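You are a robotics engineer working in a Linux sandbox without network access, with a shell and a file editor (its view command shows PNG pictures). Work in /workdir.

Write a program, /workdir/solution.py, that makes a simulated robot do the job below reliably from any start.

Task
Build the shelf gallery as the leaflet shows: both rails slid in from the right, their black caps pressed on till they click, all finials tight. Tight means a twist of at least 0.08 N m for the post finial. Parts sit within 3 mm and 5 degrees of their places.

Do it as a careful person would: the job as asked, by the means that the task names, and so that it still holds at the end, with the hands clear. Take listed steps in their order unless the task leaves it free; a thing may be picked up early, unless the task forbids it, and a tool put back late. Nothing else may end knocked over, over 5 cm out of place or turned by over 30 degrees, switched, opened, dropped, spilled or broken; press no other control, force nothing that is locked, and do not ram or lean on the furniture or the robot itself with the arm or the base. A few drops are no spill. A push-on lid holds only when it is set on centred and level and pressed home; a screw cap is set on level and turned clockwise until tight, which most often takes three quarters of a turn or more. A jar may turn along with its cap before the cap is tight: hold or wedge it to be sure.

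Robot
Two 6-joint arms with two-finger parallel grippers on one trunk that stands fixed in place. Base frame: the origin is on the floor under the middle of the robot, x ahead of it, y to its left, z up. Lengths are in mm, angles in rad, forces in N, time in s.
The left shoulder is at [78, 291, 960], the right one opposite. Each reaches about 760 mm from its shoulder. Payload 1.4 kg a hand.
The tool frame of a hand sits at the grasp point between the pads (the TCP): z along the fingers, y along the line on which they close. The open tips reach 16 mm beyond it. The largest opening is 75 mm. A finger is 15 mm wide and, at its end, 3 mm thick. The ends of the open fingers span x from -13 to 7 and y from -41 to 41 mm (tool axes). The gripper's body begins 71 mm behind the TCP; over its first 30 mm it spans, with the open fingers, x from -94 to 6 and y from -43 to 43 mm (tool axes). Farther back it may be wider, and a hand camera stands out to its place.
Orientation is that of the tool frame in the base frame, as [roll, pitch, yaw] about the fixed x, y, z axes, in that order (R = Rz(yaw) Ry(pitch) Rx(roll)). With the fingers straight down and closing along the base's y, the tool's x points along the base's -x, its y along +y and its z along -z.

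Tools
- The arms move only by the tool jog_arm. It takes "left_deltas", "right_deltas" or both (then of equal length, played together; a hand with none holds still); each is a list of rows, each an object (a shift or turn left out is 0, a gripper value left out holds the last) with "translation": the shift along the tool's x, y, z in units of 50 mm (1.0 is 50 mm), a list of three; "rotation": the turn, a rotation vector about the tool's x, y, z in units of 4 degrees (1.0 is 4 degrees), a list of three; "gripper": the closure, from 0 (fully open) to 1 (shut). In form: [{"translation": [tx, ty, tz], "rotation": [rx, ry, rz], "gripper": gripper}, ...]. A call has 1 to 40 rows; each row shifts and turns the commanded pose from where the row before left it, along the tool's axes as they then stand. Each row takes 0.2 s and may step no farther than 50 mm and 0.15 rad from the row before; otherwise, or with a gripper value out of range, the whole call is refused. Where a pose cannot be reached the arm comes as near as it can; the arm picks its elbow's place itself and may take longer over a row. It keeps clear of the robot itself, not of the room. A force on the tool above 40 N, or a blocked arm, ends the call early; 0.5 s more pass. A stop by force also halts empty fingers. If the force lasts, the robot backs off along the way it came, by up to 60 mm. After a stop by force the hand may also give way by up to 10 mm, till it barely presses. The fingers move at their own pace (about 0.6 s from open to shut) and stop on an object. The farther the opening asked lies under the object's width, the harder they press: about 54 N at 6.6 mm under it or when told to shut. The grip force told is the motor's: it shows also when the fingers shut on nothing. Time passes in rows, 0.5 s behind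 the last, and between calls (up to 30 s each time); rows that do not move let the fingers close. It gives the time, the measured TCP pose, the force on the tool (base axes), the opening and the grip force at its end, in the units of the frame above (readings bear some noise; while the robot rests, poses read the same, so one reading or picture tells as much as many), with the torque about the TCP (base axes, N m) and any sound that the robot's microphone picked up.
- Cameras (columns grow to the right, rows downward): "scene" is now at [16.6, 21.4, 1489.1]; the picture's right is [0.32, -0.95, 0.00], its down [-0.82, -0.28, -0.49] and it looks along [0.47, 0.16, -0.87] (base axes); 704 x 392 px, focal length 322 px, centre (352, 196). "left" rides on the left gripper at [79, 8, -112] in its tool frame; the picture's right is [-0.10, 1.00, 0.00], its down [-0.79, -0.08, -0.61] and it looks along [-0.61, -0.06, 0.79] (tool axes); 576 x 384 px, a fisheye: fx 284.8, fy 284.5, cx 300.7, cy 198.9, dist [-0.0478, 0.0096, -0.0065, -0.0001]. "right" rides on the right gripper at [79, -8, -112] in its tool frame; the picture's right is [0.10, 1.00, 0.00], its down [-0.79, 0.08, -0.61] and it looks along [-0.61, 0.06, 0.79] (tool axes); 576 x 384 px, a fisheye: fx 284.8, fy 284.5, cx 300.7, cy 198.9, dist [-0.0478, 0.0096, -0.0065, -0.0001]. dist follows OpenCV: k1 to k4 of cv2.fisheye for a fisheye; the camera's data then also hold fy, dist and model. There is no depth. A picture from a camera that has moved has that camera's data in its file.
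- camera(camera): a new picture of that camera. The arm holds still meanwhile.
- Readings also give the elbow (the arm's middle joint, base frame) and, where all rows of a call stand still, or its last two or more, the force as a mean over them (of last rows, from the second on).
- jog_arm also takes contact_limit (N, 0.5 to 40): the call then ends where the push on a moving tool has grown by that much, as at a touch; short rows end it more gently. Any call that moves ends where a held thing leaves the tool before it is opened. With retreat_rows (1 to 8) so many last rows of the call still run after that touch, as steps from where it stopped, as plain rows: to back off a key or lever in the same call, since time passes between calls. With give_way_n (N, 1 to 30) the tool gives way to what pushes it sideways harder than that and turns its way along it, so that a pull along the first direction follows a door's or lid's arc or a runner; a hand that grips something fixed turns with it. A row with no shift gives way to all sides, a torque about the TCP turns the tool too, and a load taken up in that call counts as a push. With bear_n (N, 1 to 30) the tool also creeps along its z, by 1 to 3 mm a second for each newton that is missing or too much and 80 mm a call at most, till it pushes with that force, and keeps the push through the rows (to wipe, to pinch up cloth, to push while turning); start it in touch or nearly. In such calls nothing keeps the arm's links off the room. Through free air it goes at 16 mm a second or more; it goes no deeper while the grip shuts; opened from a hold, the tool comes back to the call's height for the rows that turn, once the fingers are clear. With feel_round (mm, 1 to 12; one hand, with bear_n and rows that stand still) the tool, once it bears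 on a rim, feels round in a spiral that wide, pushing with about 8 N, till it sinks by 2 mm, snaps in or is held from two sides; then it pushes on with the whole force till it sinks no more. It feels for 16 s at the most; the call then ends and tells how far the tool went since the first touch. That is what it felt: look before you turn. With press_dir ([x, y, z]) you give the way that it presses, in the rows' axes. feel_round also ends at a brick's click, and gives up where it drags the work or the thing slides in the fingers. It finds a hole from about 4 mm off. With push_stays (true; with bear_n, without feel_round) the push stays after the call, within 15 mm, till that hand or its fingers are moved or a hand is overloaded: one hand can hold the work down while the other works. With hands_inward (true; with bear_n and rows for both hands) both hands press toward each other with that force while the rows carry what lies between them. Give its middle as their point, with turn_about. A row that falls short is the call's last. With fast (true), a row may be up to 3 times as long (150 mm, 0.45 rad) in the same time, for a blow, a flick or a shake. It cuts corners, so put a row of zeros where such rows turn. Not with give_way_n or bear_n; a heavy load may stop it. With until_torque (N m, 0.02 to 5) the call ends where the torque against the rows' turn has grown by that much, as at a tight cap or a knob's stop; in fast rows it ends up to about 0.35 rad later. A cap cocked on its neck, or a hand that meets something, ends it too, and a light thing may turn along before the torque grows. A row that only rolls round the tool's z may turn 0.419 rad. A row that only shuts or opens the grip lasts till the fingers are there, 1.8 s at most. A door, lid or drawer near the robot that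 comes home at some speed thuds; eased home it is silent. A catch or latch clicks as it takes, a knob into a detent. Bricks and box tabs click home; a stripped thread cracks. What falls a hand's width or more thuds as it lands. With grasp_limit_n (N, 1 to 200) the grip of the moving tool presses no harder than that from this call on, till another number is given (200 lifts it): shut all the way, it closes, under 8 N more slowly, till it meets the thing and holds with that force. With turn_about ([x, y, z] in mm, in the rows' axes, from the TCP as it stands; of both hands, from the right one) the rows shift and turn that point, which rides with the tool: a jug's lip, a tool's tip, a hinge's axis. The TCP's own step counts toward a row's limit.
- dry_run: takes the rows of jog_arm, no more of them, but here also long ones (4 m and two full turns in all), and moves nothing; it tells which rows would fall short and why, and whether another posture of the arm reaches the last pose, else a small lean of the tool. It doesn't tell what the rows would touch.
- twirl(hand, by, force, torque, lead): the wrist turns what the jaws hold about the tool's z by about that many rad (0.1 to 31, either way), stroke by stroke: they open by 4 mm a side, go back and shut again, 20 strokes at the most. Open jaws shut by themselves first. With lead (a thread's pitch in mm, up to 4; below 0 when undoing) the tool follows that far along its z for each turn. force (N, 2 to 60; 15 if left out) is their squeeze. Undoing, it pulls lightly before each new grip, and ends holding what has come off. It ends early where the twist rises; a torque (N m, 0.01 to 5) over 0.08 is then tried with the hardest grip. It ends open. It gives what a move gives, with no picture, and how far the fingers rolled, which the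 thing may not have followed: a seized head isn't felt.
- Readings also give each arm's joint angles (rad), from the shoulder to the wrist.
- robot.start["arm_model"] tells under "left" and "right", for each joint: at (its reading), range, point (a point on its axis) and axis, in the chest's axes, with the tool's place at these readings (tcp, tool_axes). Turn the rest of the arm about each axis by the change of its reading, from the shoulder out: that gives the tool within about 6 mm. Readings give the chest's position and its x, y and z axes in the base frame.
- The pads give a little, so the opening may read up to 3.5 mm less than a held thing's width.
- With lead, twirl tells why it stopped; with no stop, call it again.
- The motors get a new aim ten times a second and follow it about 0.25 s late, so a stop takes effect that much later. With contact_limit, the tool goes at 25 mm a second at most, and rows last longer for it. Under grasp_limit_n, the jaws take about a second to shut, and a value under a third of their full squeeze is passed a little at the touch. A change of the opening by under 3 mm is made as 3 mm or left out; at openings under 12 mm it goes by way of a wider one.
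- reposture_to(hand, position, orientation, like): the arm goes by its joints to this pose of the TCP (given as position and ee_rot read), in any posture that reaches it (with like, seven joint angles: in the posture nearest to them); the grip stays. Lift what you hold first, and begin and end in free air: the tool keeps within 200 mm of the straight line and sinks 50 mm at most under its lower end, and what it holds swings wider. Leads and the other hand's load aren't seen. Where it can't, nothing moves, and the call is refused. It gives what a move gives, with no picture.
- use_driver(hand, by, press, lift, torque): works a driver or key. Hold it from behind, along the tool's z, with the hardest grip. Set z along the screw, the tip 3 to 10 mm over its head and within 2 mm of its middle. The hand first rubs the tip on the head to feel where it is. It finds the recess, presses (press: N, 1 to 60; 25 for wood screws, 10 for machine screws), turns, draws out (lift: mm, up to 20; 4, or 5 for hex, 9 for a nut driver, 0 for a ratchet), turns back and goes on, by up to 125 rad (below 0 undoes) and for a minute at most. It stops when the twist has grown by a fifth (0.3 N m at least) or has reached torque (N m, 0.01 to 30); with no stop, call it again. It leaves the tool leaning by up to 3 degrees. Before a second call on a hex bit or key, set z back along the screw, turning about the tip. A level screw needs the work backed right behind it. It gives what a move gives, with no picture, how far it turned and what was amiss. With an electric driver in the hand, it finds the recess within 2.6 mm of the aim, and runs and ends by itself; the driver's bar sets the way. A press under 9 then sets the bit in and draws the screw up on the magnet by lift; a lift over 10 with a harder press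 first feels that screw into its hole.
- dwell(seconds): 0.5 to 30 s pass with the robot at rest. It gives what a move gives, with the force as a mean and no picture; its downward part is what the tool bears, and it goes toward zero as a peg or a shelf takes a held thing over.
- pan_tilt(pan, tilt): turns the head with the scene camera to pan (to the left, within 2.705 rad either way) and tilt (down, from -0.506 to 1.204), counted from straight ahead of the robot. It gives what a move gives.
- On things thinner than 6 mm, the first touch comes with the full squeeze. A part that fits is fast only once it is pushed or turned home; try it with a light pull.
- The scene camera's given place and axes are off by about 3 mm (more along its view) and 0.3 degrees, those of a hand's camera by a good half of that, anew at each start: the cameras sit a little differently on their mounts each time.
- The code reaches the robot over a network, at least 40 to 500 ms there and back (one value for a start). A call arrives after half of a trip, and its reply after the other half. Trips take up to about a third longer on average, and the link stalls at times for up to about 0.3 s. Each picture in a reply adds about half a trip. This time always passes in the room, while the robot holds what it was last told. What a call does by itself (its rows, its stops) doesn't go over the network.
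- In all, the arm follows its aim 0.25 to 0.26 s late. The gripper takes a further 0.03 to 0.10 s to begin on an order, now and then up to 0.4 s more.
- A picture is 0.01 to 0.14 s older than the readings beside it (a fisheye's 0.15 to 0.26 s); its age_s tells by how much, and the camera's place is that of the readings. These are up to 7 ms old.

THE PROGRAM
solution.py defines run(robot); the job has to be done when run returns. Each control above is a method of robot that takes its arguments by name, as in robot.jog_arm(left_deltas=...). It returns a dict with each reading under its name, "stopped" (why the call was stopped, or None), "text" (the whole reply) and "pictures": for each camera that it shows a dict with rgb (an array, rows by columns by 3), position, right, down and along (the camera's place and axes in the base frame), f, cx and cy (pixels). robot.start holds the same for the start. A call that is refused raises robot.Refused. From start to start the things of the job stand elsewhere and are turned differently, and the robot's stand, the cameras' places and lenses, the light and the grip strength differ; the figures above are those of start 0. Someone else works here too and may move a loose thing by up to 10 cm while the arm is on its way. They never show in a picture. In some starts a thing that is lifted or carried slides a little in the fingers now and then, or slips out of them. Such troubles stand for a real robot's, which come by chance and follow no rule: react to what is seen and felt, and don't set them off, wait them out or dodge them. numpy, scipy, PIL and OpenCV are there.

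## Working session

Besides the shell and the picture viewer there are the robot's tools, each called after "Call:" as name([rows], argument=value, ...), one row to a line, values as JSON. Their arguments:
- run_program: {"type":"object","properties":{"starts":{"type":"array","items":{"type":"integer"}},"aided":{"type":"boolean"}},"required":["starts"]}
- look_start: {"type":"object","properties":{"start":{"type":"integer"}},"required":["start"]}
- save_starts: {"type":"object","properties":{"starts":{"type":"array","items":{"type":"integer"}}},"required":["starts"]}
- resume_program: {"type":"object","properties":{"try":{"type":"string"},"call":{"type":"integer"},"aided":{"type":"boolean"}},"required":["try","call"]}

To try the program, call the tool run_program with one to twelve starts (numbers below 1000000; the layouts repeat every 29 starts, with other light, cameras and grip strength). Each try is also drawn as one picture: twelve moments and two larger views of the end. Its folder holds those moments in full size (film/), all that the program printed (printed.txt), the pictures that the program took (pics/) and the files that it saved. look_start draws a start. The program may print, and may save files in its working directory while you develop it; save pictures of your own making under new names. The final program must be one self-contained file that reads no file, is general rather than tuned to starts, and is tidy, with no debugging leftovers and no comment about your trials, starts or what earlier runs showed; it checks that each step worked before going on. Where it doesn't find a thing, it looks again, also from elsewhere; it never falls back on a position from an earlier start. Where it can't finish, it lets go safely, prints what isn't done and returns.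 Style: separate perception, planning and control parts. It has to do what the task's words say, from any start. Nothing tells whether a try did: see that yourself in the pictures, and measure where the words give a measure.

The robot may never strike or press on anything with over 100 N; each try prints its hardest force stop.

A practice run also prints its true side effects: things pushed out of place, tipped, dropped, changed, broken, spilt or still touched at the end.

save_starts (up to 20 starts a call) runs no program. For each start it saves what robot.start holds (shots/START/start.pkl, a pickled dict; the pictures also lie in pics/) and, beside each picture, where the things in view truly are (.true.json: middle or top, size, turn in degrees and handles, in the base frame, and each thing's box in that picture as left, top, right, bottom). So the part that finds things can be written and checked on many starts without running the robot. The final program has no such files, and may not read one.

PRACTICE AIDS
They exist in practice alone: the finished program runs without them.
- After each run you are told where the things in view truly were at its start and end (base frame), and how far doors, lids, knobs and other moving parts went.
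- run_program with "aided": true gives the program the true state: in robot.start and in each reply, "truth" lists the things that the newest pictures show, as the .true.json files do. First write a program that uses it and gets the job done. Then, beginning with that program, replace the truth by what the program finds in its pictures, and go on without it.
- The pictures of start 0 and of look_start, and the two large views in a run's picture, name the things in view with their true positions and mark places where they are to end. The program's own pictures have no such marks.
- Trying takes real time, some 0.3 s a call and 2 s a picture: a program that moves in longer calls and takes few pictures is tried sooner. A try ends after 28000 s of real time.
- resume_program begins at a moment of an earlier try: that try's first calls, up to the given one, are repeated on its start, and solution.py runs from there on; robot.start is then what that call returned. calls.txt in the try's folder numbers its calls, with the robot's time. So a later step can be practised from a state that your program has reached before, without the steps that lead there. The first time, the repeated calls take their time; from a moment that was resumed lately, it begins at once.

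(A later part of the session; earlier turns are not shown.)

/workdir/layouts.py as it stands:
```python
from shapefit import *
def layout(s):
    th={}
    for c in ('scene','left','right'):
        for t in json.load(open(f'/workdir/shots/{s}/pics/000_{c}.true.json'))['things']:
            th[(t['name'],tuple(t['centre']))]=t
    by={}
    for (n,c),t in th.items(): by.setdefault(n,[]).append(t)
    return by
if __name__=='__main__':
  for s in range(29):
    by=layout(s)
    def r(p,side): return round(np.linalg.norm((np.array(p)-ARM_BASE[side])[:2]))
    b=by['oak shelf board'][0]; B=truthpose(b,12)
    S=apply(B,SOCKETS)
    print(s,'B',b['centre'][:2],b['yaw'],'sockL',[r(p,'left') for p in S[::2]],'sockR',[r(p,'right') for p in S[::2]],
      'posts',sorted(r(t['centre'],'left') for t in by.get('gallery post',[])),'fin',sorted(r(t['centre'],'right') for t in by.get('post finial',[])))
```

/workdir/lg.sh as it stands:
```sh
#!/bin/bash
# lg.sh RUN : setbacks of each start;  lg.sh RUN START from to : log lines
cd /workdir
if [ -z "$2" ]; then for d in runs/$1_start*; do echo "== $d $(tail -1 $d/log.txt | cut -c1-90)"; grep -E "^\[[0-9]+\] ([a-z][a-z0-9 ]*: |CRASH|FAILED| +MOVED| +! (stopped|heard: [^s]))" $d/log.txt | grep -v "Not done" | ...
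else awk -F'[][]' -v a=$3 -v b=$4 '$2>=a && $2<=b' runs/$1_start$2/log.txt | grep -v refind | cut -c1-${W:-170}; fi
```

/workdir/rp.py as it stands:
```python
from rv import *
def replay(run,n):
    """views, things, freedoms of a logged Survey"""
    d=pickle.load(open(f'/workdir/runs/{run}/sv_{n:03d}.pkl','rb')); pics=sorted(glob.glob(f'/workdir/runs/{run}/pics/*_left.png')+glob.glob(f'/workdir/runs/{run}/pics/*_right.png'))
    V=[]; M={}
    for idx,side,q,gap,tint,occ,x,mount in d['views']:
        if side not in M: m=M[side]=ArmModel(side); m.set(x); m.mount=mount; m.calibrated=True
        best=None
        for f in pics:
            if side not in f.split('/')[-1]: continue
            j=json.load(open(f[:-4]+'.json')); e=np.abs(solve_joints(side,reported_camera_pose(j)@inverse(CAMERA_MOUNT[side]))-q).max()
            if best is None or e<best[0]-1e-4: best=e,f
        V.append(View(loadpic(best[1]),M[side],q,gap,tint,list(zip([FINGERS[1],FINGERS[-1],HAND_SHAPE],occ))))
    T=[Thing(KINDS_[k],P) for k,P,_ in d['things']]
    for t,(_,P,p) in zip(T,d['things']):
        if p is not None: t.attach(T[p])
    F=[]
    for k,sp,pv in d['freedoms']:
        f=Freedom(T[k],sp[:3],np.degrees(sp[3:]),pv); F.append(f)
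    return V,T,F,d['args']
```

```bash
cd /workdir && cat src/grasp.py src/room.py
```

```text
# ----------------------------------------------------------------------------
# Planning: grasps, and chains of grasps that bring a part to its place
# ----------------------------------------------------------------------------
class Grasps:
    """Tool poses in a part's frame: for each grasp, its copies under the part's symmetry."""

    def __init__(self, entries, spins):
        self.spins = np.radians(spins)
        self.tools = np.array([pose(rot_z(a)) for a in self.spins]) @ np.array([entry[0] for entry in entries])[:, None]
        self.widths, self.costs = (np.array([entry[k] for entry in entries]) for k in (1, 2))


def across(height, pitch, depth, spin=0):
    """The fingers close across the axis at `height`, with that point `depth` beyond the TCP."""
    return pose(tool_down(math.radians(spin), math.radians(pitch)), UP * height) @ pose(p=-UP * depth)


def astride(height, pitch, overlap):
    """Like `across`, with the fingertips reaching `overlap` past the axis where the pitch allows."""
    axis = across(height, pitch, 0)[2, :3]
    past = unit(UP - axis * axis[2])
    return across(height, pitch, np.clip(((FINGERTIPS @ past).max() - overlap) / max(past[2], 0.05), 6, 16))


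def over_post(pitch):
    """Across a finial, with the fingertips just clear of the post under it."""
    T = across(0, pitch, 9.5)
    return shifted(T, UP * (3.5 - apply(T, FINGERTIPS)[:, 2].min()))


def end_to_end(middle, depth, flip):
    return pose(tool_axes(vec(1, 0, 0), UP * flip), vec(-depth, 0, middle))


FINGERTIPS = np.array([(x, y, 16.0) for x in (-4.4, 6.5) for y in (-3, 3)])
ALL_ROUND = range(0, 360, 8)
GRASPS = {
    POST: Grasps([(across(height, pitch, depth, spin), POST_WIDTH, cost) for spin in (0, 90) for pitch in range(-84, 85, 6)
                  for height, depth, cost in ((64, 0, 0.0), (76, 0, 0.3), (66, 8, 0.6), (80, 10, 2.0))], (0, 180)),
    FINIAL: Grasps([(across(8, pitch, depth), FINIAL_WIDTH, cost) for pitch in range(-150, 151, 6)
                    for depth, cost in ((5, 0.0), (9.5, 0.5))] +
                   [(end_to_end(16, 9, flip), 31.8, 2.0) for flip in (1, -1)], ALL_ROUND),
    CAP: Grasps([(astride(height, pitch, 4.3), 15.2, cost) for pitch in range(-174, 181, 6)
                 for height, cost in ((11, 0.0), (14, 0.5))] +
                [(end_to_end(12, 10, flip), CAP_LENGTH, 2.0) for flip in (1, -1)], ALL_ROUND),
    RAIL: Grasps([(astride(height, side * pitch, overlap), RAIL_WIDTH, cost + extra) for side in (1, -1) for pitch in range(48, 133, 7)
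                  for height, cost in ((150, 0.0), (176, 0.7), (120, 1.0)) for overlap, extra in ((10, 0), (4, 1))],
                 ALL_ROUND)}
HOLDING = Grasps([(astride(middle + aside, side * pitch, 8), RAIL_WIDTH, 0.0) for middle in (55.5, 135.5) for aside in (-16, -8, 8, 16)
                  for side in (1, -1) for pitch in range(69, 112, 7)], ALL_ROUND)
TURNING = Grasps([(over_post(pitch), FINIAL_WIDTH, 0.0) for pitch in range(-60, 79, 6)], ALL_ROUND)
FINGER_ROOM = 16.0
APPROACH = 35.0
HOP_COST = 4.0


def with_approach(tools):
    """Tool poses (..., 4, 4), those from which the fingers close in on them, and those a little above."""
    back, above = tools.copy(), tools.copy()
    back[..., :3, 3] -= APPROACH * tools[..., :3, 2]
    above[..., 2, 3] += 20
    return [tools, back, above]


def rate_tools(room, stages, gap, reserve=1.0):
    """Cost of taking the tool through stages (each n poses); inf where less than the reserve of room is left."""
    margin = np.min([joint_margin(room.model.rough_joints(tools)) for tools in stages], axis=0)
    cost = np.full(len(margin), np.inf)
    index, clear = np.flatnonzero(margin > 0.025 * reserve), np.inf
    for tools in stages:
        if len(index):
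            clear = np.minimum(clear, room.hand_clearance(tools[index], gap))
            index, clear = index[clear > 3 * reserve], clear[clear > 3 * reserve]
    if len(index):
        axes = stages[0][index, :3, :3]
        cost[index] = (4 * ramp(margin[index], 0.3, 0) ** 2 + 4 * ramp(clear, 12, 3) ** 2 +
                       1.5 * (1 + axes[:, 2, 2]) + 4 * axes[:, 2, 1] ** 2)
        for T in room.shunned:
            near = np.linalg.norm(stages[0][index, :3, 3] - T[:3, 3], axis=1) < 120
            cost[index] += near * ramp((axes * T[:3, :3]).sum((1, 2)), 2.6, 2.95)
    return cost


def rate_grasps(room, grasps, poses, stages=with_approach):
    """Cost of each grasp's copies, for a part that passes through the poses."""
    cost = np.full(grasps.tools.shape[:2], np.inf)
    tools = poses[0] @ grasps.tools
    for width in np.unique(grasps.widths):
        mask = (grasps.widths == width)[:, None] & (tools[..., 2, 2] < -0.1)
        passed = stages(tools[mask]) + [T @ grasps.tools[mask] for T in poses[1:]]
        cost[mask] = rate_tools(room, passed, width + FINGER_ROOM)
    return cost


class Hop:
    """One arm takes a part with the tool at `grasp` in the part's frame, and brings the part to `target`."""

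    def __init__(self, side, grasp, width, target, stance, cost):
        self.side, self.grasp, self.width, self.target, self.stance, self.cost = side, grasp, width, target, stance, cost


def plan_hop(rooms, thing, goal_costs, resting_places):
    """The first hop of the cheapest chain to the goal, or None.

    `goal_costs` holds each arm's costs of the grasps there; `resting_places()` yields (pose, stance) pairs."""
    grasps = GRASPS[thing.kind]
    here = {side: rate_grasps(room, grasps, [thing.pose]) for side, room in rooms.items()}
    nowhere = np.full(grasps.tools.shape[:2], np.inf)
    places = [(thing.pose, thing.stance), (None, None)]
    costs = [[here[side].min(1) for side in rooms], [goal_costs.get(side, nowhere).min(1) for side in rooms]]
    if np.min(np.sum(costs, axis=0) + grasps.costs) > 1.5 * HOP_COST:
        for T, stance in resting_places():
            places.append((T, stance))
            costs.append([rate_grasps(room, grasps, [T]).min(1) for room in rooms.values()])
    costs = np.array(costs) + grasps.costs / 2
    edges = np.array([(one + costs).min((1, 2)) for one in costs]) + HOP_COST
    edges[:, 2:] += [1.5 * (stance.name == "upright" and thing.kind is POST) for _, stance in places[2:]]
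    total, following = dijkstra(edges.T, indices=1, return_predecessors=True)
    if not np.isfinite(total[0]):
        return None
    arm, grasp = np.unravel_index((costs[0] + costs[following[0]]).argmin(), costs[0].shape)
    side = list(rooms)[arm]
    return Hop(side, grasps.tools[grasp, here[side][grasp].argmin()], grasps.widths[grasp], *places[following[0]], total[0])


STAGING_AIMS = [(370, 0), (330, 170), (330, -170), (450, 330), (450, -330)]


def free_spots(things, clutter, area):
    """Points on the table or on the rail rest, and how much even, free ground lies round each."""
    xy = np.stack(np.meshgrid(np.arange(max(area[0][0] + 55, 250), 620, 12.0),
                              np.arange(max(area[0][1] + 90, -480), 480, 12.0)), -1).reshape(-1, 2)
    ground = ground_height([t for t in things if t.kind is RAIL_REST], xy)
    free = np.linalg.norm(xy[:, None] - Room(None, things, clutter).beads[:, :2], axis=-1).min(1, initial=100.0)
    for radius in (90, 75, 60, 45, 30, 15):
        around = xy[:, None] + ring(radius, 0, 16)[:, :2]
        uneven = np.maximum(ground_height(things, around), clutter.height(around)) != ground[:, None]
        free[uneven.any(1)] = np.minimum(free, radius - 15)[uneven.any(1)]
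    free[ground_height(things, xy) != ground] = 0
    return np.column_stack([xy, ground]), np.minimum(free, 70)


def resting_places(thing, things, clutter, area):
    """Poses in which a part may be set down near a few handy spots, each with its stance."""
    others = [t for t in things if t is not thing]
    room, (spots, free) = Room(None, others, clutter), free_spots(others, clutter, area)
    for aim in STAGING_AIMS:
        spot = spots[(np.linalg.norm(spots[:, :2] - aim, axis=1) - 3 * free + 1e4 * (free < 25)).argmin()]
        for stance in thing.kind.stances:
            for turn in np.radians(np.arange(0, 360, 30)) if stance.name == "lying" or thing.kind is POST else [0.0]:
                for local in stance.poses[:2 if thing.kind is POST and stance.name == "lying" else 1]:
                    T = pose(rot_z(turn), spot) @ local
                    if not stance.on_table and room.part_clearance(thing.kind, shifted(T, 12 * UP)[None])[0] > 6:
                        yield T, stance


CATCH_POINTS = {POST: (60, 70, 80), FINIAL: (6.6, 22.6), CAP: (11,)}
CATCH_WIDTH = 34.0


def plan_catch(room, thing):
    """A cost, and a tool pose that just catches hold of a far part with level fingers, however the part is turned."""
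    bearing = bearing_of(thing.middle, room.model.side)
    tools = np.array([pose(tool_down(bearing + math.radians(turn), math.radians(lean)), apply(thing.pose, height * UP)) @
                      pose(p=-depth * UP) for turn in range(-60, 61, 5) for lean in range(10, 85, 2)
                      for height in CATCH_POINTS[thing.kind] for depth in (5, 8, 10.5, 13)])
    beads = placed_beads(thing.pose, BEADS[thing.kind])
    local = (beads[:, :3] - tools[:, None, :3, 3]) @ tools[:, :3, :3]
    missed = np.maximum(np.min([solid.distance(local * vec(1, 0, 1)) for solid in FINGER_SOLIDS], axis=0), 0)
    half = np.where(missed < beads[:, 3], np.sqrt(np.maximum(beads[:, 3] ** 2 - missed ** 2, 0)), -1e3)
    high, low = (local[..., 1] + half).max(1), (local[..., 1] - half).min(1)
    tools[:, :3, 3] += tools[:, :3, 1] * (high + low)[:, None] / 2
    cost = rate_tools(room, with_approach(tools), CATCH_WIDTH + FINGER_ROOM, 0.3) + (high - low) / 8
    cost += 6 * ramp(np.take_along_axis(local[..., 2], half.argmax(1)[:, None], 1)[:, 0], 5, 13) ** 2
    cost[high - low > CATCH_WIDTH + 3] = np.inf
    return cost.min(), tools[cost.argmin()]


def haul_targets(thing, side, things, spots, free):
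    """Poses of a part that is drawn to the free spots with the hand leaning as before, and their costs."""
    origin = vec(*thing.middle[:2], ground_height(things, thing.middle[:2]))
    spots, free = spots[free >= 40][::3], free[free >= 40][::3]
    turns = bearing_of(spots, side) - bearing_of(origin, side)
    targets = np.array([pose(rot_z(turn), spot) @ pose(p=-origin) @ thing.pose for turn, spot in zip(turns, spots)])
    return targets, np.abs(np.linalg.norm((spots - ARM_BASE[side])[:, :2], axis=1) - 450) / 30 - free / 15


def plan_standoff(room, T, gap):
    """A pose straight back from the tool pose T, if possible with the fingers well clear of everything."""
    tools = np.array([shifted(T, -d * T[:3, 2]) for d in np.arange(APPROACH - 10, 101, 10)])
    clear = np.where(joint_margin(room.model.rough_joints(tools)) > 0.03, room.hand_clearance(tools, gap), -1e3)
    return tools[np.minimum(clear, TRAVEL_CLEARANCE).argmax()]


def rate_giving(model, tools, point, force):
    """Cost of how far the soft joints give when the tool exerts a force at a point."""
    costs = []
    for q in model.rough_joints(tools):
        _, origins, axes = arm_chain(model.side, q + model.offsets)
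        levers = np.cross(axes, point - origins)
        gives = levers @ force / 1000 / JOINT_STIFFNESS
        costs.append(8 * np.abs(gives).max() + (np.linalg.norm(gives @ levers) / 40) ** 2)
    return np.array(costs)


def rate_pressing(room, grasps, poses, force):
    """Like `rate_grasps`, for a part that is to be pressed on with a force at the first of the poses."""
    cost = rate_grasps(room, grasps, poses)
    usable = np.isfinite(cost)
    cost[usable] += rate_giving(room.model, poses[0] @ grasps.tools[usable], poses[0][:3, 3], force)
    return cost


def plan_hold(room, rail, force):
    """A tool pose that grips a seated rail between two posts to exert a force along it, or None."""
    cost, tools = rate_pressing(room, HOLDING, [rail.pose], force), rail.pose @ HOLDING.tools
    tools, cost = tools[np.isfinite(cost)], cost[np.isfinite(cost)]
    if len(tools):
        cost[(room.hand_clearance(tools, RAIL_WIDTH) < 8.5) | (room.other_clearance(tools) < 15)] = np.inf
    return tools[cost.argmin()] if np.isfinite(cost).any() else None


def plan_stroke(rooms, seat):
    """The longest easy clockwise stroke round a finial at the pose `seat`: a side, and tool poses in the seat's frame."""
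    best = 1.0, None, None
    for side, room in rooms.items():
        for tools, cost in zip(TURNING.tools, rate_grasps(room, TURNING, [seat])):
            for first in np.flatnonzero(np.isfinite(cost)):
                order = (first - np.arange(len(cost))) % len(cost)
                worth = np.cumsum(1 - cost[order] / 4.5)
                if worth.max() > best[0]:
                    best = worth.max(), side, tools[order[:worth.argmax() + 1]]
    return best[1:]


FINGER_END = np.array([(x, y * (3 + 0.165 * up), 16 - up) for up in np.arange(0, 21, 2.0) for y in (-1, 0, 1)
                       for x in np.linspace(-4.4 - 0.78 * up, 6.5, 6)])


def plan_prod(room, points, way, force):
    """A cost, and tool poses with the shut fingers' flank behind a rail's head at each of the points, to push along `way`."""
    axes = np.array([tool_down(math.radians(yaw), math.radians(lean)) @ rot_z(math.radians(spin))
                     for yaw in range(0, 360, 12) for lean in range(0, 76, 12) for spin in range(0, 360, 45)])
    axes = axes[axes[:, :, 2] @ way > -0.1]
    ways, centre = way @ axes, vec(-1.5, 0, 10)
    ahead = ways @ (FINGER_END - centre).T
    touching = ((FINGER_END - centre) ** 2).sum(1) - ahead ** 2 < 7 ** 2
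    reach = axes @ centre + np.outer(np.where(touching, ahead, -np.inf).max(1), way)
    stages = [np.array([pose(R, point - r) for R, r in zip(axes, reach)]) for point in points]
    cost = rate_tools(room, stages + with_approach(stages[0])[1:], 0.0) - 2 * np.abs(ways[:, 1])
    usable = np.isfinite(cost)
    cost[usable] += 2 * rate_giving(room.model, stages[-1][usable], points[-1], force * way)
    return cost.min(), [tools[cost.argmin()] for tools in stages]


# ----------------------------------------------------------------------------
# Planning: clearances, and routes between postures
# ----------------------------------------------------------------------------
def beads_along(*heights_and_radii):
    """Balls (x, y, z, radius) on a part's axis, which stand in for it in clearance checks."""
    return np.array([(0, 0, z, r) for z, r in heights_and_radii], float)


BEADS = {POST: beads_along((7, 7.5), (19, 14), *[(z, 11) for z in (31, 43, 55, 67, 79)], (91, 5)),
         FINIAL: beads_along((7, 11), (22.6, 9.2)),
         CAP: beads_along((7, 8), (17, 8)),
         RAIL: beads_along((4, 8), *[(z, 4.5) for z in np.arange(15, RAIL_LENGTH, 8)])}
FINGER_SOLIDS = FINGERS[1].solids + FINGER_ROOTS[1].solids
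CAMERA_BODY = Solid([(x, y, z) for x, z in ((86, -101), (100, -120), (81, -136), (66, -117)) for y in (-20, 20)])
HAND_SOLIDS = [box((-94, 8), (-48, 48), (-125, -66)), box((-84, -4), (-40, 40), (-200, -125)),
               box((0, 78), (-16, 16), (-150, -112)), CAMERA_BODY]
HAND_SHAPE = Shape("black", HAND_SOLIDS)
FINGER_PROBES = np.array([(x, y, z) for z, back, thick in ((16, -4.4, 3), (8, -9.5, 4), (0, -15, 5.4), (-11, -24.4, 7.2),
                                                           (-24, -31, 13), (-37, -38, 18), (-50, -60, 25))
                          for x in (7, back) for y in (0, thick)])
HAND_PROBES = np.vstack([s.corners for s in HAND_SOLIDS] +
                        [[(x, y, -66) for x in (-94, -60, -26, 8) for y in (-48, -16, 16, 48)]])
HAND_BEADS = vec((-65, 0, -95, 58), (-20, 0, -95, 58), (40, 0, -130, 30), (84, 0, -120, 30))
LINK_RADIUS = 66.0
ROBOT_BLOCKS = [(pose(p=vec(40, 0, 815)), vec(123, 453, 33)), (pose(p=vec(0, 0, 1200)), vec(50, 50, 360))] + \
               [(pose(p=base - 35 * UP), vec(52, 52, 80)) for base in ARM_BASE.values()]


def carried(T, points):
    """Points (k, 3) under each of the poses (n, 4, 4)."""
    return points @ T[..., :3, :3].swapaxes(-1, -2) + T[..., None, :3, 3]


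def placed_beads(T, beads):
    points = carried(T, beads[:, :3])
    return np.concatenate([points, np.broadcast_to(beads[:, 3:], points.shape[:-1] + (1,))], -1)


def bead_gap(a, b):
    """Least distance between the balls a (n, k, 4) and the balls b (m, 4), for each n."""
    square = (a[..., :3] ** 2).sum(-1)[..., None] + (b[:, :3] ** 2).sum(-1) - 2 * a[..., :3] @ b[:, :3].T
    return (np.sqrt(np.maximum(square, 0)) - a[..., 3:] - b[:, 3]).min((1, 2), initial=1e3)


def link_beads(side, q):
    """Balls along the upper arm, the forearm and the wrist, for postures (n, 6)."""
    def limb(length, angle):
        return length * np.column_stack([np.sin(angle) * np.cos(q[:, 0]), np.sin(angle) * np.sin(q[:, 0]), np.cos(angle)])
    shoulder = ARM_BASE[side] + limb(SHOULDER_OUT, math.pi / 2 + 0 * q[:, 0])
    elbow = shoulder + limb(UPPER_ARM, q[:, 1])
    knuckle = elbow + limb(FOREARM[2], q[:, 1] + q[:, 2] - math.pi / 2)
    wrist = knuckle + limb(FOREARM[0], q[:, 1] + q[:, 2])
    centre = wrist + limb(WRIST_DROP, q[:, 1:4].sum(1))
    points = np.stack([shoulder + t * (elbow - shoulder) for t in (0.4, 0.6, 0.8, 1)] +
                      [knuckle + t * (wrist - knuckle) for t in (0, 0.25, 0.5, 0.75, 1)] + [centre], 1)
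    return np.concatenate([points, np.full(points.shape[:2] + (1,), LINK_RADIUS)], -1)


class Room:
    """What one arm has to keep clear of: things, clutter, the table, the robot and, if given, the other arm.

    `shunned` are tool poses at which things went wrong."""

    TIP_LEEWAY = 4.0

    def __init__(self, model, things, clutter, other=None, shunned=()):
        self.model, self.clutter, self.shunned = model, clutter, shunned
        self.blocks = list(ROBOT_BLOCKS)
        beads = [np.zeros((0, 4))]
        for thing in things:
            if thing.kind in BEADS:
                beads.append(placed_beads(thing.pose, BEADS[thing.kind]))
            else:
                self.blocks += [(thing.pose @ pose(p=s.middle), np.ptp(s.corners, axis=0) / 2) for s in thing.shape.solids]
        self.other = np.zeros((0, 4))
        if other is not None:
            fingers = [(x, s * (other.gap / 2 + y), z, r) for s in (1, -1)
                       for x, y, z, r in ((0, 2, 8, 10), (-8, 3, -10, 18), (-20, 10, -42, 32))]
            self.other = np.vstack([placed_beads(other.pose, np.vstack([HAND_BEADS, fingers])),
                                    link_beads(other.side, other.q[None] + other.model.offsets)[0]])
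        self.beads = np.vstack(beads + [self.other])

    def above_ground(self, points):
        """Distance of points from the table, the clutter, the fixtures and the robot's stand."""
        gap = points[..., 2] - self.clutter.height(points[..., :2])
        for T, half in self.blocks:
            out = np.abs(apply(inverse(T), points)) - half
            gap = np.minimum(gap, np.linalg.norm(np.maximum(out, 0), axis=-1) + np.minimum(out.max(-1), 0))
        return gap

    def hand_clearance(self, tools, gap):
        """Room around the hand at tool poses (n, 4, 4); the fingertips count as a little farther off the ground."""
        probes = np.vstack([FINGER_PROBES * vec(1, s, 1) + vec(0, s * gap / 2, 0) for s in (1, -1)] + [HAND_PROBES])
        clear = (self.above_ground(carried(tools, probes)) + self.TIP_LEEWAY * (probes[:, 2] > 4)).min(1)
        at = tools[:, :3, 3]
        near = self.beads[np.linalg.norm(self.beads[:, :3] - np.clip(self.beads[:, :3], at.min(0), at.max(0)), axis=1) < 280]
        local = (near[:, :3] - at[:, None]) @ tools[:, :3, :3]
        beyond = np.abs(local[..., 1]) - gap / 2
        folded = np.stack([local[..., 0], np.maximum(beyond, 0), local[..., 2]], -1)
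        distance = np.min([s.distance(folded) for s in FINGER_SOLIDS], axis=0)
        distance = np.where(beyond < 0, np.hypot(distance, beyond), distance)
        distance = np.min([distance] + [s.distance(local) for s in HAND_SOLIDS], axis=0)
        return np.minimum(clear, (distance - near[:, 3]).min(1, initial=1e3))

    def part_clearance(self, kind, poses):
        beads = placed_beads(poses, BEADS[kind])
        return np.minimum((self.above_ground(beads[..., :3]) - beads[..., 3]).min(1), bead_gap(beads, self.beads))

    def link_clearance(self, q):
        return bead_gap(link_beads(self.model.side, q + self.model.offsets), self.other)

    def other_clearance(self, tools):
        """Room between the other arm and this one, at tool poses (n, 4, 4)."""
        postures = np.nan_to_num(self.model.rough_joints(tools))
        return np.minimum(self.link_clearance(postures), bead_gap(placed_beads(tools, HAND_BEADS), self.other))

    def clearance(self, q, gap, held=None):
        """Room around the arm and what it holds, at postures (n, 6)."""
        tools = np.array([self.model.tool(one, 0.0) for one in q])
        clear = np.minimum(self.hand_clearance(tools, gap), self.link_clearance(q))
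        return clear if held is None else np.minimum(clear, self.part_clearance(held.kind, tools @ held.local))


JOINT_LEVERS = vec(450, 450, 350, 220, 160, 130)
TRAVEL_CLEARANCE, ROOMY = 25.0, 50.0


def joint_steps(waypoints, step):
    out = [waypoints[0]]
    for a, b in zip(waypoints, waypoints[1:]):
        out += list(np.linspace(a, b, int(np.abs(b - a).max() / step) + 2)[1:])
    return np.array(out)


def postures_above(model, q):
    """Postures with the tool turned as at q, but higher and, where need be, nearer to the robot."""
    T = model.tool(q)
    found = []
    for rise in (25, 70, 130, 200):
        tools = np.array([shifted(T, rise * UP - back * heading(q[0])) for back in range(0, 200, 20)])
        postures = model.rough_joints(tools)
        found += list(postures[joint_margin(postures) > 0.04][:1])
    back = np.array([shifted(T, -d * T[:3, 2]) for d in (40, 100)])
    return found + [p for p in model.rough_joints(back) if joint_margin(p) > 0.04]


def hub_postures(model):
    tools = [pose(tool_down(bearing + turn, 0.25), ARM_BASE[model.side] + 370 * heading(bearing) + 20 * UP)
             for bearing in np.radians(np.arange(-60, 61, 30)) for turn in (-1.3, 0, 1.3)]
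    return [q for q in model.rough_joints(np.array(tools)) if joint_margin(q) > 0.04]


def plan_route(room, start, goal, gap, held, widening):
    """Waypoints (postures) of a short and roomy way from start to goal, or None.

    Near the ends it may be tight, but it has to get wider by `widening` mm for each mm."""
    nodes = np.array([start, goal] + postures_above(room.model, start) + postures_above(room.model, goal) +
                     hub_postures(room.model))
    cost = np.linalg.norm((nodes[:, None] - nodes) * JOINT_LEVERS, axis=-1) + 30
    at_ends = room.clearance(nodes[:2], gap, held)
    checked = set()
    for _ in range(250):
        _, previous = dijkstra(cost, indices=0, return_predecessors=True)
        if previous[1] < 0:
            break
        chain = [1]
        while chain[0] != 0:
            chain.insert(0, previous[chain[0]])
        edges = [edge for edge in zip(chain, chain[1:]) if edge not in checked]
        if not edges:
            return list(nodes[chain[1:]])
        edge = min(edges, key=lambda edge: cost[edge])
        path = joint_steps(nodes[list(edge)], 0.025)
        from_ends = np.linalg.norm((path[:, None] - nodes[:2]) * JOINT_LEVERS, axis=-1)
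        needed = np.minimum((at_ends - 2.5 + widening * from_ends).min(1), TRAVEL_CLEARANCE)
        clear = room.clearance(path, gap, held)
        cost[edge] *= np.inf if (clear < needed).any() else 1 + 4 * ramp(clear, ROOMY, TRAVEL_CLEARANCE / 2).mean()
        checked.add(edge)
    return None


def insight(eyes, focus):
    """What views from the eyes (..., 3) tell of a point's place, as information matrices."""
    sight = focus - eyes
    square = (sight ** 2).sum(-1)[..., None, None]
    return (np.eye(3) - sight[..., :, None] * sight[..., None, :] / square) * 180 ** 2 / np.maximum(square, 150 ** 2)


def doubt(information, axis):
    """The error (about mm) that is left of a point's place, mainly across an axis."""
    weights = np.eye(3) - 0.8 * np.outer(axis, axis)
    return np.sqrt(np.einsum("ij,...ji", weights, np.linalg.inv(information + 0.03 * np.eye(3))) / 2)


def share_seen(eye, points, bodies):
    return (first_hit([(shape, shifted(T, -eye)) for shape, T in bodies], points - eye, 0.5)[0] >= 1).mean()


def plan_lookouts(room, present, points, bodies, known, axis):
    """Tool poses from which the camera, looking past the bodies, adds most to what is `known` of some points.

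    Returns the best few, each with what will be known then."""
    model, focus = room.model, points.mean(0)
    bearing = bearing_of(focus, model.side)
    tools = [present]
    for turn, lean, aside in itertools.product(range(-120, 121, 15), (-15, 0, 15, 30, 45, 60), (-0.55, 0, 0.55)):
        R = tool_down(bearing + math.radians(turn), math.radians(lean))
        tools += [pose(R, focus - R @ (model.mount[:3, 3] + reach * unit(vec(ahead, aside, 1))))
                  for reach in (170, 210, 260, 320, 400) for ahead in (-0.16, -0.38)]
    tools = np.array(tools)
    q = model.rough_joints(tools)
    seen = (focus - tools[:, :3, 3])[:, None] @ tools[:, :3, :3] - model.mount[:3, 3]
    ahead, aside = (seen[:, 0, k] / seen[:, 0, 2] for k in (0, 1))
    usable = (joint_margin(q) > 0.08) & (seen[:, 0, 2] > 0) & (np.abs(ahead + 0.27) < 0.17) & (np.abs(aside) < 0.7)
    tools, q = tools[usable], q[usable]
    eyes = (tools @ model.mount)[:, :3, 3]
    gains = insight(eyes, focus)
    extra = 1 + 0.2 * np.abs(aside[usable]) + 0.15 * (np.flatnonzero(usable) > 0) + 0.3 * ramp(joint_margin(q), 0.35, 0.1)
    cost = doubt(known + gains, axis) * extra
    cost[np.minimum(room.hand_clearance(tools, 75.0), room.link_clearance(q)) < 28] = np.inf
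    found = []
    for k in np.argsort(cost)[:min(np.isfinite(cost).sum(), 120)]:
        then = known + gains[k] * share_seen(eyes[k], points, bodies) ** 3
        found.append((doubt(then, axis) * extra[k], tools[k], then))
    return [entry[1:] for entry in sorted(found, key=lambda entry: entry[0])[:6]]
```

```bash
cd /workdir && cat x/util.py rs.py wl.py; ls runs/047_start84 runs/047_start68; ./lg.sh 047 86 640 1500 | grep -E "board \[|gauge|MOVED|take|set down|SETBACK" | cut -c1-150
```

```text
import pickle,os,sys,time,traceback,builtins
np.set_printoptions(precision=1,suppress=True,linewidth=200)
KINDS_={k.name:k for k in (BOARD,HOLDER,RAIL_REST,CAP_REST,RAIL,POST,FINIAL,CAP)}
SEATS_={s.name:s for s in POST_SEATS+RAIL_SEATS+CAP_SEATS+FINIAL_SEATS}
_R=[None]
def print(*a,**k):
    with open('log.txt','a') as f: builtins.print('[%d]'%(_R[0].n if _R[0] else 0),*a,file=f,**k)
class Counting:
    def __init__(s,robot): s.r=robot; s.start=robot.start; s.n=0; s.pics=0; s.Refused=robot.Refused; s.t=0; s.truth=[]; s.board=None; _R[0]=s
    def __getattr__(s,k):
        f=getattr(s.r,k)
        def g(**kw):
            s.n+=1; s.pics+=k=='camera'; r=f(**kw); s.t=r.get('time',s.t)
            if k=='camera' and 'truth' in r:
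                s.truth=r['truth']; s.board=next((t for t in s.truth if 'board' in t['name']),s.board)
            for l in r['text'].split('\n'):
                if any(w in l for w in ('click','thud','crack','heard','sound','out of reach','leant','left the')) or (r.get('stopped') and 'stopped' in l and 'torque grew' not in l): print('   !',l[:110])
            return r
        return g
def true_off(seat):
    s=_R[0]
    if not s.board: return ''
    B=pose(rot_z(math.radians(s.board['yaw'])),vec(*s.board['centre'])-12*UP); name={POST:'gallery post',RAIL:'gallery rail',CAP:'rail end cap',FINIAL:'post finial'}[seat.kind]
    m=apply(seat.pose,seat.kind.shape.middle); c=[(apply(inverse(B),t['centre'])-m,t) for t in s.truth if t['name']==name]
    if not c: return 'unseen'
    d,t=min(c,key=lambda e:np.linalg.norm(e[0])); return 'TRUE %s yaw %.0f tilt %s board %s'%(d,wrap(t['yaw']-s.board['yaw'],180),t.get('tilt'),s.board['centre'][:2])
def save_state(b,name):
    idx={t:k for k,t in enumerate(b.things)}
    th=[(t.kind.name,t.local,t.stance and t.stance.name,None if t.parent is None else (idx[t.parent] if t.parent in idx else t.parent.side),t.seat and t.seat.name) for t in b.things]
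    pickle.dump(dict(things=th,area=b.area,cl=b.clutter.__dict__,n=b.robot.n,fast=[s.name for s in b.fast],tours=b.tours,arms={s:dict(x=a.model.x,mount=a.model.mount,aim=a.aim,bias=a.bias,tint=a.table_tint) for s,a in b.arms.items()}),open(name,'wb'))
def load_state(b,name):
    d=pickle.load(open(name,'rb')); K=KINDS_
    b.things=[Thing(K[n],T,next((s for s in K[n].stances if s.name==st),None)) for n,T,st,_,_ in d['things']]
    for t,(_,_,_,p,seat) in zip(b.things,d['things']):
        t.seat=SEATS_.get(seat)
        if p is not None: t.parent=b.things[p] if isinstance(p,int) else b.arms[p]
        if isinstance(p,str): b.arms[p].held=t
    b.board=b.things[0]; b.area=d['area']; b.clutter=Clutter.__new__(Clutter); b.clutter.__dict__.update(d['cl'])
    b.fast={SEATS_[n] for n in d['fast']}; b.tours=d['tours']
    if hasattr(b,'robot'): b.robot.n=d.get('n',0)
    for s,a in b.arms.items():
        e=d['arms'][s]; a.model.set(e['x']); a.model.mount=e['mount']; a.model.calibrated=True; a.aim=e['aim']; a.bias=e['bias']; a.note(a.reply); a.table_tint=e['tint']
def d6(A,B):
    x=untwist(inverse(A)@B); return np.concatenate([x[:3],np.degrees(x[3:])])
def crop_(v,from_base,p,bodies,half=55,size=400,occ=()):
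    c=apply(from_base,p); uv=v.lens.project(c); s=size/(2*half*285/np.linalg.norm(c))
    A=np.array([[-s,0,size/2+s*uv[0]],[0,-s,size/2+s*uv[1]]])
    im=cv2.warpAffine(np.clip(v.picture.rgb*1.2,0,255).astype('u1'),A,(size,size),flags=cv2.INTER_CUBIC)
    for k,(sh,T) in enumerate(bodies):
        if np.linalg.norm(apply(T,sh.middle)-p)>sh.radius+half*1.5: continue
        m=EdgeMatches(v.picture,sh,from_base@T,[(a,from_base@t) for j,(a,t) in enumerate(list(bodies)+list(occ)) if j!=k],2.5,2.5)
        for q,w in zip(m.uv,m.pull(np.zeros(len(m.uv)),1.0)[1]): cv2.circle(im,tuple(np.round((A@[*q,1])*16).astype(int).tolist()),16,(0,255,255) if w>0.3 else (255,0,0),-1,cv2.LINE_AA,4)
    return im
_n=[0]
def savecrops(ims,name):
    from PIL import Image
    _n[0]+=1; Image.fromarray(np.hstack(ims)).save(f'my_{_n[0]:03d}_{name}.jpg',quality=88); return _n[0]
def instrument(robot):
    init=Survey.__init__; look=Arm.look
    def look2(s,*a,**k):
        v=look(s,*a,**k); v.index=robot.pics; return v
    Arm.look=look2
    def init2(s,views,freedoms,things,*a,**k):
        init(s,views,freedoms,things,*a,**k); who=sys._getframe(1).f_code.co_name
        if who in('try_place','survey_from') or not views: return
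        report(s,who,a,k)
    def report(s,who,a=(),k={}):
        views,freedoms=s.views,s.freedoms
        f=freedoms[-1]; p=freedoms[0].pivot[:3,3] if len(freedoms)>1 else f.thing.middle
        n=savecrops([crop_(v,s._from_base(j,s.fit.x),p,[(t.shape,s.pose_of(t)) for t in s.believed],occ=v.occluders) for j,v in enumerate(views)],who+'_'+f.thing.kind.name.replace(' ','_').replace("'",''))
        x=s.fit.x.reshape(-1,6)*[1,1,1,57.3,57.3,57.3]
        print(f'    #{n} {who}',views[0].model.side[0],' '.join('%s %.2f/%d %s'%(g.thing.kind.name,*s.support(g.thing),x[j]) for j,g in enumerate(freedoms)),'cams',*[np.round(np.linalg.norm(r[:3]),1) for r in x[len(freedoms):]])
        T=list(s.believed)
        pickle.dump(dict(views=[(v.index,v.model.side,v.q,v.gap,v.picture.tint,[T_ for _,T_ in v.occluders],v.model.x,v.model.mount) for v in views],things=[(t.kind.name,s.believed[t],T.index(t.parent) if t.parent in s.believed else None) for t in T],freedoms=[(T.index(g.thing),g.spread,g.pivot) for g in freedoms],args=(a,k)),open(f'sv_{n:03d}.pkl','wb'))
    Survey.__init__=init2
    global search
    search0=search
    def search(views,things,part,*a):
        s=search0(views,things,part,*a); report(s,sys._getframe(1).f_code.co_name); d=d6(part.pose,s.pose_of(part)); e=np.linalg.norm(apply(s.pose_of(part),part.shape.middle)-part.middle)
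        if e>6: print('   MOVED',part.kind.name,'%.1f'%e,d)
        if part.parent is not None and part.parent is not things[0] and robot.board:
            B=pose(rot_z(math.radians(robot.board['yaw'])),vec(*robot.board['centre'])-12*UP); m=apply(inverse(s.pose_of(things[0]))@s.pose_of(part),part.shape.middle)
            c=[m-apply(inverse(B),t['centre']) for t in robot.truth if part.kind.name in t['name']]
            if c: print('    # held err',min(c,key=np.linalg.norm))
        return s
    swing=Arm.swing
    def swing2(s,P,*a,**k):
        q0=s.q; swing(s,P,*a,**k); e=np.degrees(s.q-P[-1])
        if np.abs(e).max()>2.5: print('  OFF',s.side,e,'goal',np.degrees(P[-1]),s.force)
        if np.abs(e).max()>12: print(s.reply["text"][-400:])
    Arm.swing=swing2
    insp=Bench.inspect
    def insp2(s,arm,part):
        seat=part.seat
        try: out=insp(s,arm,part); print('  inspect %s %.1f'%(seat.name,out),true_off(seat)); return out
        except Astray: print('  inspect',seat.name,'NONE',true_off(seat)); raise
    Bench.inspect=insp2
    surv=Bench.survey
    def surv2(s):
        surv(s); print('SURVEY',{k.name:sum(t.kind is k for t in s.things) for k in KINDS_.values()},'board',s.board.pose[:2,3],'%.1f'%math.degrees(math.atan2(s.board.pose[1,0],s.board.pose[0,0])))
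        if not s.fast: save_state(s,'ck_%d.pkl'%robot.n)
    Bench.survey=surv2
    take=Handler.take
    def take2(s,t,arm,grasp,*a):
        print('  take',t.kind.name,t.stance and t.stance.name,t.middle,arm.side,'lean %.0f'%math.degrees(math.acos(-(t.pose@grasp)[2,2])),a); take(s,t,arm,grasp,*a)
    sd=Handler.set_down
    def sd2(s,arm,*a):
        t=arm.held; sd(s,arm,*a); print('  set down',t.kind.name,t.stance.name,t.middle)
    Handler.set_down=sd2
    Handler.take=take2
    fin=Job.finish
    def fin2(s,seat):
        if seat in _skip: _skip.discard(seat); return True
        ok=fin(s,seat); print('DONE' if ok else 'FAILED',seat.name,'t=%.0f'%robot.t,true_off(seat)); save_state(s,'ck_%d.pkl'%robot.n); return ok
    Job.finish=fin2
    if 'EXTRA' in globals(): EXTRA(robot)
    rec=Job.recover
    def rec2(s,trouble,tried):
        tb=traceback.extract_tb(trouble.__traceback__); print('SETBACK in',' '.join(f.name for f in tb[1:])); rec(s,trouble,tried)
    Job.recover=rec2
_skip=set(); _run=run
def run(robot):
    robot=Counting(robot); instrument(robot)
    if robot.start.get('time',0)>1:
        init=Job.__init__; surv=Job.survey
        def init2(s,r): init(s,r); load_state(s,RESUME); _skip.update(s.fast)
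        def surv2(s): Job.survey=surv
        Job.__init__=init2; Job.survey=surv2
        gather=Job.gather; Job.gather=lambda s: None if s.fast else gather(s)
    try: _run(robot)
    except Exception: print('CRASH',traceback.format_exc())
    builtins.print(open('log.txt').read().split('\n')[-2][:200])
from rp import *
import builtins,re; P=builtins.print
def tour_views(run,b,last,count=17):
    """views of the tour that ended at call `last`"""
    pics=sorted((int(f.split('/')[-1].split('_')[0]),f) for f in glob.glob(f'/workdir/runs/{run}/pics/*.png'))
    first=[int(l.split()[0]) for l in open(f'/workdir/runs/{run}/calls.txt') if l.strip().endswith('camera') and int(l.split()[0])<=last][-count:]
    V=[]; off=pics[3][0]-3 if pics[3][0]<10 else 0
    cams=[int(l.split()[0]) for l in open(f'/workdir/runs/{run}/calls.txt') if l.strip().endswith('camera')]
    for c,(n,f) in zip(cams,pics[3:]):
        if c in first:
            sd='left' if 'left' in f.split('/')[-1] else 'right'; raw=loadpic(f)
            V.append(View(raw,b.arms[sd].model,solve_joints(sd,reported_camera_pose(raw)@inverse(CAMERA_MOUNT[sd])),75,b.arms[sd].table_tint))
    return V
from layouts import *
class FlatClutter:
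    def __init__(s,x): s.x=x
    def height(s,xy): return TABLE_Z+np.clip((xy[...,0]-s.x)*1.4,0,270)*(np.abs(xy[...,1]-s.y)<230)
KINDS={'oak shelf board':(BOARD,12),'post holder':(HOLDER,12),'rail rest':(RAIL_REST,10),'end cap rest':(CAP_REST,5),'gallery rail':(RAIL,181.5),'gallery post':(POST,48),'post finial':(FINIAL,16),'rail end cap':(CAP,12)}
def world(s):
    by=layout(s); things=[]
    for n,(kind,z) in KINDS.items():
        for t in by.get(n,[]):
            T=truthpose(t,z); st=kind.stances[0]
            if kind.top is None:
                ly=abs(T[2,2])<0.5; st=[x for x in kind.stances if (x.name=='upright')!=ly][0]
                if ly: T[:3,:3]=rot_z(math.atan2(T[1,2],T[0,2]))@rot_y(math.acos(T[2,2]))
            things.append(Thing(kind,T,st))
    B=things[0].pose; c=FlatClutter(max(B[0,3]+170,max(t.middle[0] for t in things if abs(t.middle[1]-B[1,3])<230)+30)); c.y=B[1,3]
    front=min(t.middle[0] for t in things)-45
    return things,c,(vec(front-15,-600),vec(front+715,700))
runs/047_start68:
calls.txt
ck_194.pkl
ck_226.pkl
ck_260.pkl
ck_36.pkl
ck_71.pkl
ck_775.pkl
film
film.png
log.txt
my_001_head_evidence_rails_head.jpg
my_002_head_evidence_rails_head.jpg
my_003_head_evidence_rails_head.jpg
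my_004_head_evidence_rails_head.jpg
my_005_sight_lying_post.jpg
my_006_sight_held_post.jpg
my_007_sight_in_seat_post.jpg
my_008_sight_in_seat_post.jpg
my_009_sight_in_seat_post.jpg
my_010_sight_lying_post.jpg
my_011_refind_board_board.jpg
my_012_refind_board_board.jpg
my_013_head_evidence_rails_head.jpg
my_014_head_evidence_rails_head.jpg
my_015_head_evidence_rails_head.jpg
my_016_head_evidence_rails_head.jpg
my_017_sight_lying_post.jpg
my_018_sight_held_post.jpg
my_019_sight_in_seat_post.jpg
my_020_sight_in_seat_post.jpg
my_021_sight_in_seat_post.jpg
my_022_sight_lying_post.jpg
my_023_sight_held_post.jpg
my_024_sight_in_seat_post.jpg
my_025_sight_in_seat_post.jpg
my_026_sight_in_seat_post.jpg
my_027_sight_lying_post.jpg
my_028_sight_held_post.jpg
my_029_sight_in_seat_post.jpg
my_030_sight_in_seat_post.jpg
my_031_sight_in_seat_post.jpg
my_032_sight_lying_post.jpg
my_033_refind_board_board.jpg
my_034_refind_board_board.jpg
my_035_head_evidence_rails_head.jpg
my_036_head_evidence_rails_head.jpg
my_037_head_evidence_rails_head.jpg
my_038_head_evidence_rails_head.jpg
my_039_sight_lying_post.jpg
my_040_refind_board_board.jpg
my_041_refind_board_board.jpg
my_042_head_evidence_rails_head.jpg
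my_043_head_evidence_rails_head.jpg
my_044_head_evidence_rails_head.jpg
my_045_head_evidence_rails_head.jpg
my_046_sight_lying_post.jpg
my_047_refind_board_board.jpg
my_048_refind_board_board.jpg
my_049_head_evidence_rails_head.jpg
my_050_head_evidence_rails_head.jpg
my_051_head_evidence_rails_head.jpg
my_052_head_evidence_rails_head.jpg
my_053_sight_lying_post.jpg
my_054_refind_board_board.jpg
my_055_refind_board_board.jpg
my_056_head_evidence_rails_head.jpg
my_057_head_evidence_rails_head.jpg
my_058_head_evidence_rails_head.jpg
my_059_head_evidence_rails_head.jpg
my_060_sight_lying_post.jpg
my_061_refind_board_board.jpg
my_062_refind_board_board.jpg
my_063_head_evidence_rails_head.jpg
my_064_head_evidence_rails_head.jpg
my_065_head_evidence_rails_head.jpg
my_066_head_evidence_rails_head.jpg
my_067_sight_lying_post.jpg
pics
printed.txt
solution.py
sv_001.pkl
sv_002.pkl
sv_003.pkl
sv_004.pkl
sv_005.pkl
sv_006.pkl
sv_007.pkl
sv_008.pkl
sv_009.pkl
sv_010.pkl
sv_011.pkl
sv_012.pkl
sv_013.pkl
sv_014.pkl
sv_015.pkl
sv_016.pkl
sv_017.pkl
sv_018.pkl
sv_019.pkl
sv_020.pkl
sv_021.pkl
sv_022.pkl
sv_023.pkl
sv_024.pkl
sv_025.pkl
sv_026.pkl
sv_027.pkl
sv_028.pkl
sv_029.pkl
sv_030.pkl
sv_031.pkl
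sv_032.pkl
sv_033.pkl
sv_034.pkl
sv_035.pkl
sv_036.pkl
sv_037.pkl
sv_038.pkl
sv_039.pkl
sv_040.pkl
sv_041.pkl
sv_042.pkl
sv_043.pkl
sv_044.pkl
sv_045.pkl
sv_046.pkl
sv_047.pkl
sv_048.pkl
sv_049.pkl
sv_050.pkl
sv_051.pkl
sv_052.pkl
sv_053.pkl
sv_054.pkl
sv_055.pkl
sv_056.pkl
sv_057.pkl
sv_058.pkl
sv_059.pkl
sv_060.pkl
sv_061.pkl
sv_062.pkl
sv_063.pkl
sv_064.pkl
sv_065.pkl
sv_066.pkl
sv_067.pkl

runs/047_start84:
calls.txt
ck_148.pkl
ck_183.pkl
ck_217.pkl
ck_253.pkl
ck_289.pkl
ck_36.pkl
ck_715.pkl
film
film.png
log.txt
my_001_head_evidence_rails_head.jpg
my_002_head_evidence_rails_head.jpg
my_003_head_evidence_rails_head.jpg
my_004_head_evidence_rails_head.jpg
my_005_sight_lying_finial.jpg
my_006_sight_lying_finial.jpg
my_007_refind_board_board.jpg
my_008_refind_board_board.jpg
my_009_head_evidence_rails_head.jpg
my_010_head_evidence_rails_head.jpg
my_011_head_evidence_rails_head.jpg
my_012_head_evidence_rails_head.jpg
my_013_sight_lying_post.jpg
my_014_sight_held_post.jpg
my_015_sight_in_seat_post.jpg
my_016_sight_in_seat_post.jpg
my_017_sight_in_seat_post.jpg
my_018_sight_lying_post.jpg
my_019_sight_held_post.jpg
my_020_sight_in_seat_post.jpg
my_021_sight_in_seat_post.jpg
my_022_sight_in_seat_post.jpg
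my_023_sight_lying_post.jpg
my_024_sight_held_post.jpg
my_025_sight_in_seat_post.jpg
my_026_sight_in_seat_post.jpg
my_027_sight_in_seat_post.jpg
my_028_sight_lying_post.jpg
my_029_sight_held_post.jpg
my_030_sight_in_seat_post.jpg
my_031_sight_in_seat_post.jpg
my_032_sight_in_seat_post.jpg
my_033_sight_lying_post.jpg
my_034_sight_lying_post.jpg
my_035_refind_board_board.jpg
my_036_refind_board_board.jpg
my_037_head_evidence_rails_head.jpg
my_038_head_evidence_rails_head.jpg
my_039_head_evidence_rails_head.jpg
my_040_head_evidence_rails_head.jpg
my_041_sight_lying_post.jpg
my_042_refind_board_board.jpg
my_043_refind_board_board.jpg
my_044_head_evidence_rails_head.jpg
my_045_head_evidence_rails_head.jpg
my_046_head_evidence_rails_head.jpg
my_047_head_evidence_rails_head.jpg
my_048_sight_lying_post.jpg
my_049_refind_board_board.jpg
my_050_refind_board_board.jpg
my_051_head_evidence_rails_head.jpg
my_052_head_evidence_rails_head.jpg
my_053_head_evidence_rails_head.jpg
my_054_head_evidence_rails_head.jpg
my_055_sight_lying_post.jpg
my_056_refind_board_board.jpg
my_057_refind_board_board.jpg
my_058_head_evidence_rails_head.jpg
my_059_head_evidence_rails_head.jpg
my_060_head_evidence_rails_head.jpg
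my_061_head_evidence_rails_head.jpg
my_062_sight_lying_post.jpg
pics
printed.txt
solution.py
sv_001.pkl
sv_002.pkl
sv_003.pkl
sv_004.pkl
sv_005.pkl
sv_006.pkl
sv_007.pkl
sv_008.pkl
sv_009.pkl
sv_010.pkl
sv_011.pkl
sv_012.pkl
sv_013.pkl
sv_014.pkl
sv_015.pkl
sv_016.pkl
sv_017.pkl
sv_018.pkl
sv_019.pkl
sv_020.pkl
sv_021.pkl
sv_022.pkl
sv_023.pkl
sv_024.pkl
sv_025.pkl
sv_026.pkl
sv_027.pkl
sv_028.pkl
sv_029.pkl
sv_030.pkl
sv_031.pkl
sv_032.pkl
sv_033.pkl
sv_034.pkl
sv_035.pkl
sv_036.pkl
sv_037.pkl
sv_038.pkl
sv_039.pkl
sv_040.pkl
sv_041.pkl
sv_042.pkl
sv_043.pkl
sv_044.pkl
sv_045.pkl
sv_046.pkl
sv_047.pkl
sv_048.pkl
sv_049.pkl
sv_050.pkl
sv_051.pkl
sv_052.pkl
sv_053.pkl
sv_054.pkl
sv_055.pkl
sv_056.pkl
sv_057.pkl
sv_058.pkl
sv_059.pkl
sv_060.pkl
sv_061.pkl
sv_062.pkl
[709] SURVEY {'board': 1, 'post holder': 1, 'rail rest': 1, 'cap rest': 1, 'rail': 2, 'post': 5, 'finial': 5, 'cap': 2} board [511.2 107.4] 91.5
[709]   take finial lying [ 483.4 -349.1  740.7] right lean 35 (np.float64(20.4),)
[723] SETBACK in <lambda> fit_finial set_on_stud travel try_travel swing2 swing glide jog
[801] SURVEY {'board': 1, 'post holder': 1, 'rail rest': 1, 'cap rest': 1, 'rail': 2, 'post': 5, 'finial': 5, 'cap': 2} board [511.6 107.6] 91.6
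[801]   take finial lying [ 356.1 -314.7  741. ] right lean 36 (np.float64(20.4),)
[860]     #80 gauge r board 0.76/275 [ 1.2  0.5  0.5 -0.2  0.3  0.1] cams
[1021]   inspect finial 1 0.5 TRUE [-0.7 -0.4 -0. ] yaw -33 tilt 0 board [511.0, 109.0]
[1021] DONE finial 1 t=1803 TRUE [-0.7 -0.4 -0. ] yaw -33 tilt 0 board [511.0, 109.0]
[1021]   take finial lying [ 426.8 -171.6  739.9] right lean 36 (np.float64(20.4),)
[1078]     #87 gauge l board 0.77/692 [2.8 0.5 1.9 0.  0.1 0.3] cams
[1203] SETBACK in <lambda> fit_finial screw
[1279] SURVEY {'board': 1, 'post holder': 1, 'rail rest': 1, 'cap rest': 1, 'rail': 2, 'post': 5, 'finial': 5, 'cap': 2} board [449.7  49.6] 130.5
[1283]     #94 gauge l board 0.80/733 [ 1.9 -0.9  1.9  0.   0.1  0.3] cams
[1356]   inspect finial 2 0.6 TRUE [ 0.2  0.4 -0. ] yaw 89 tilt 0 board [450.0, 50.0]
[1356] DONE finial 2 t=2426 TRUE [ 0.2  0.4 -0. ] yaw 89 tilt 0 board [450.0, 50.0]
[1356]   take finial lying [ 507.9 -331.8  739.5] right lean 36 (np.float64(20.4),)
[1401]    MOVED finial 16.7 [ -3.6  -0.5 -16.   -1.7  16.1   0.8]
[1411]     #101 gauge l board 0.82/713 [ 1.7 -1.2  1.9  0.1  0.1  0.2] cams
```

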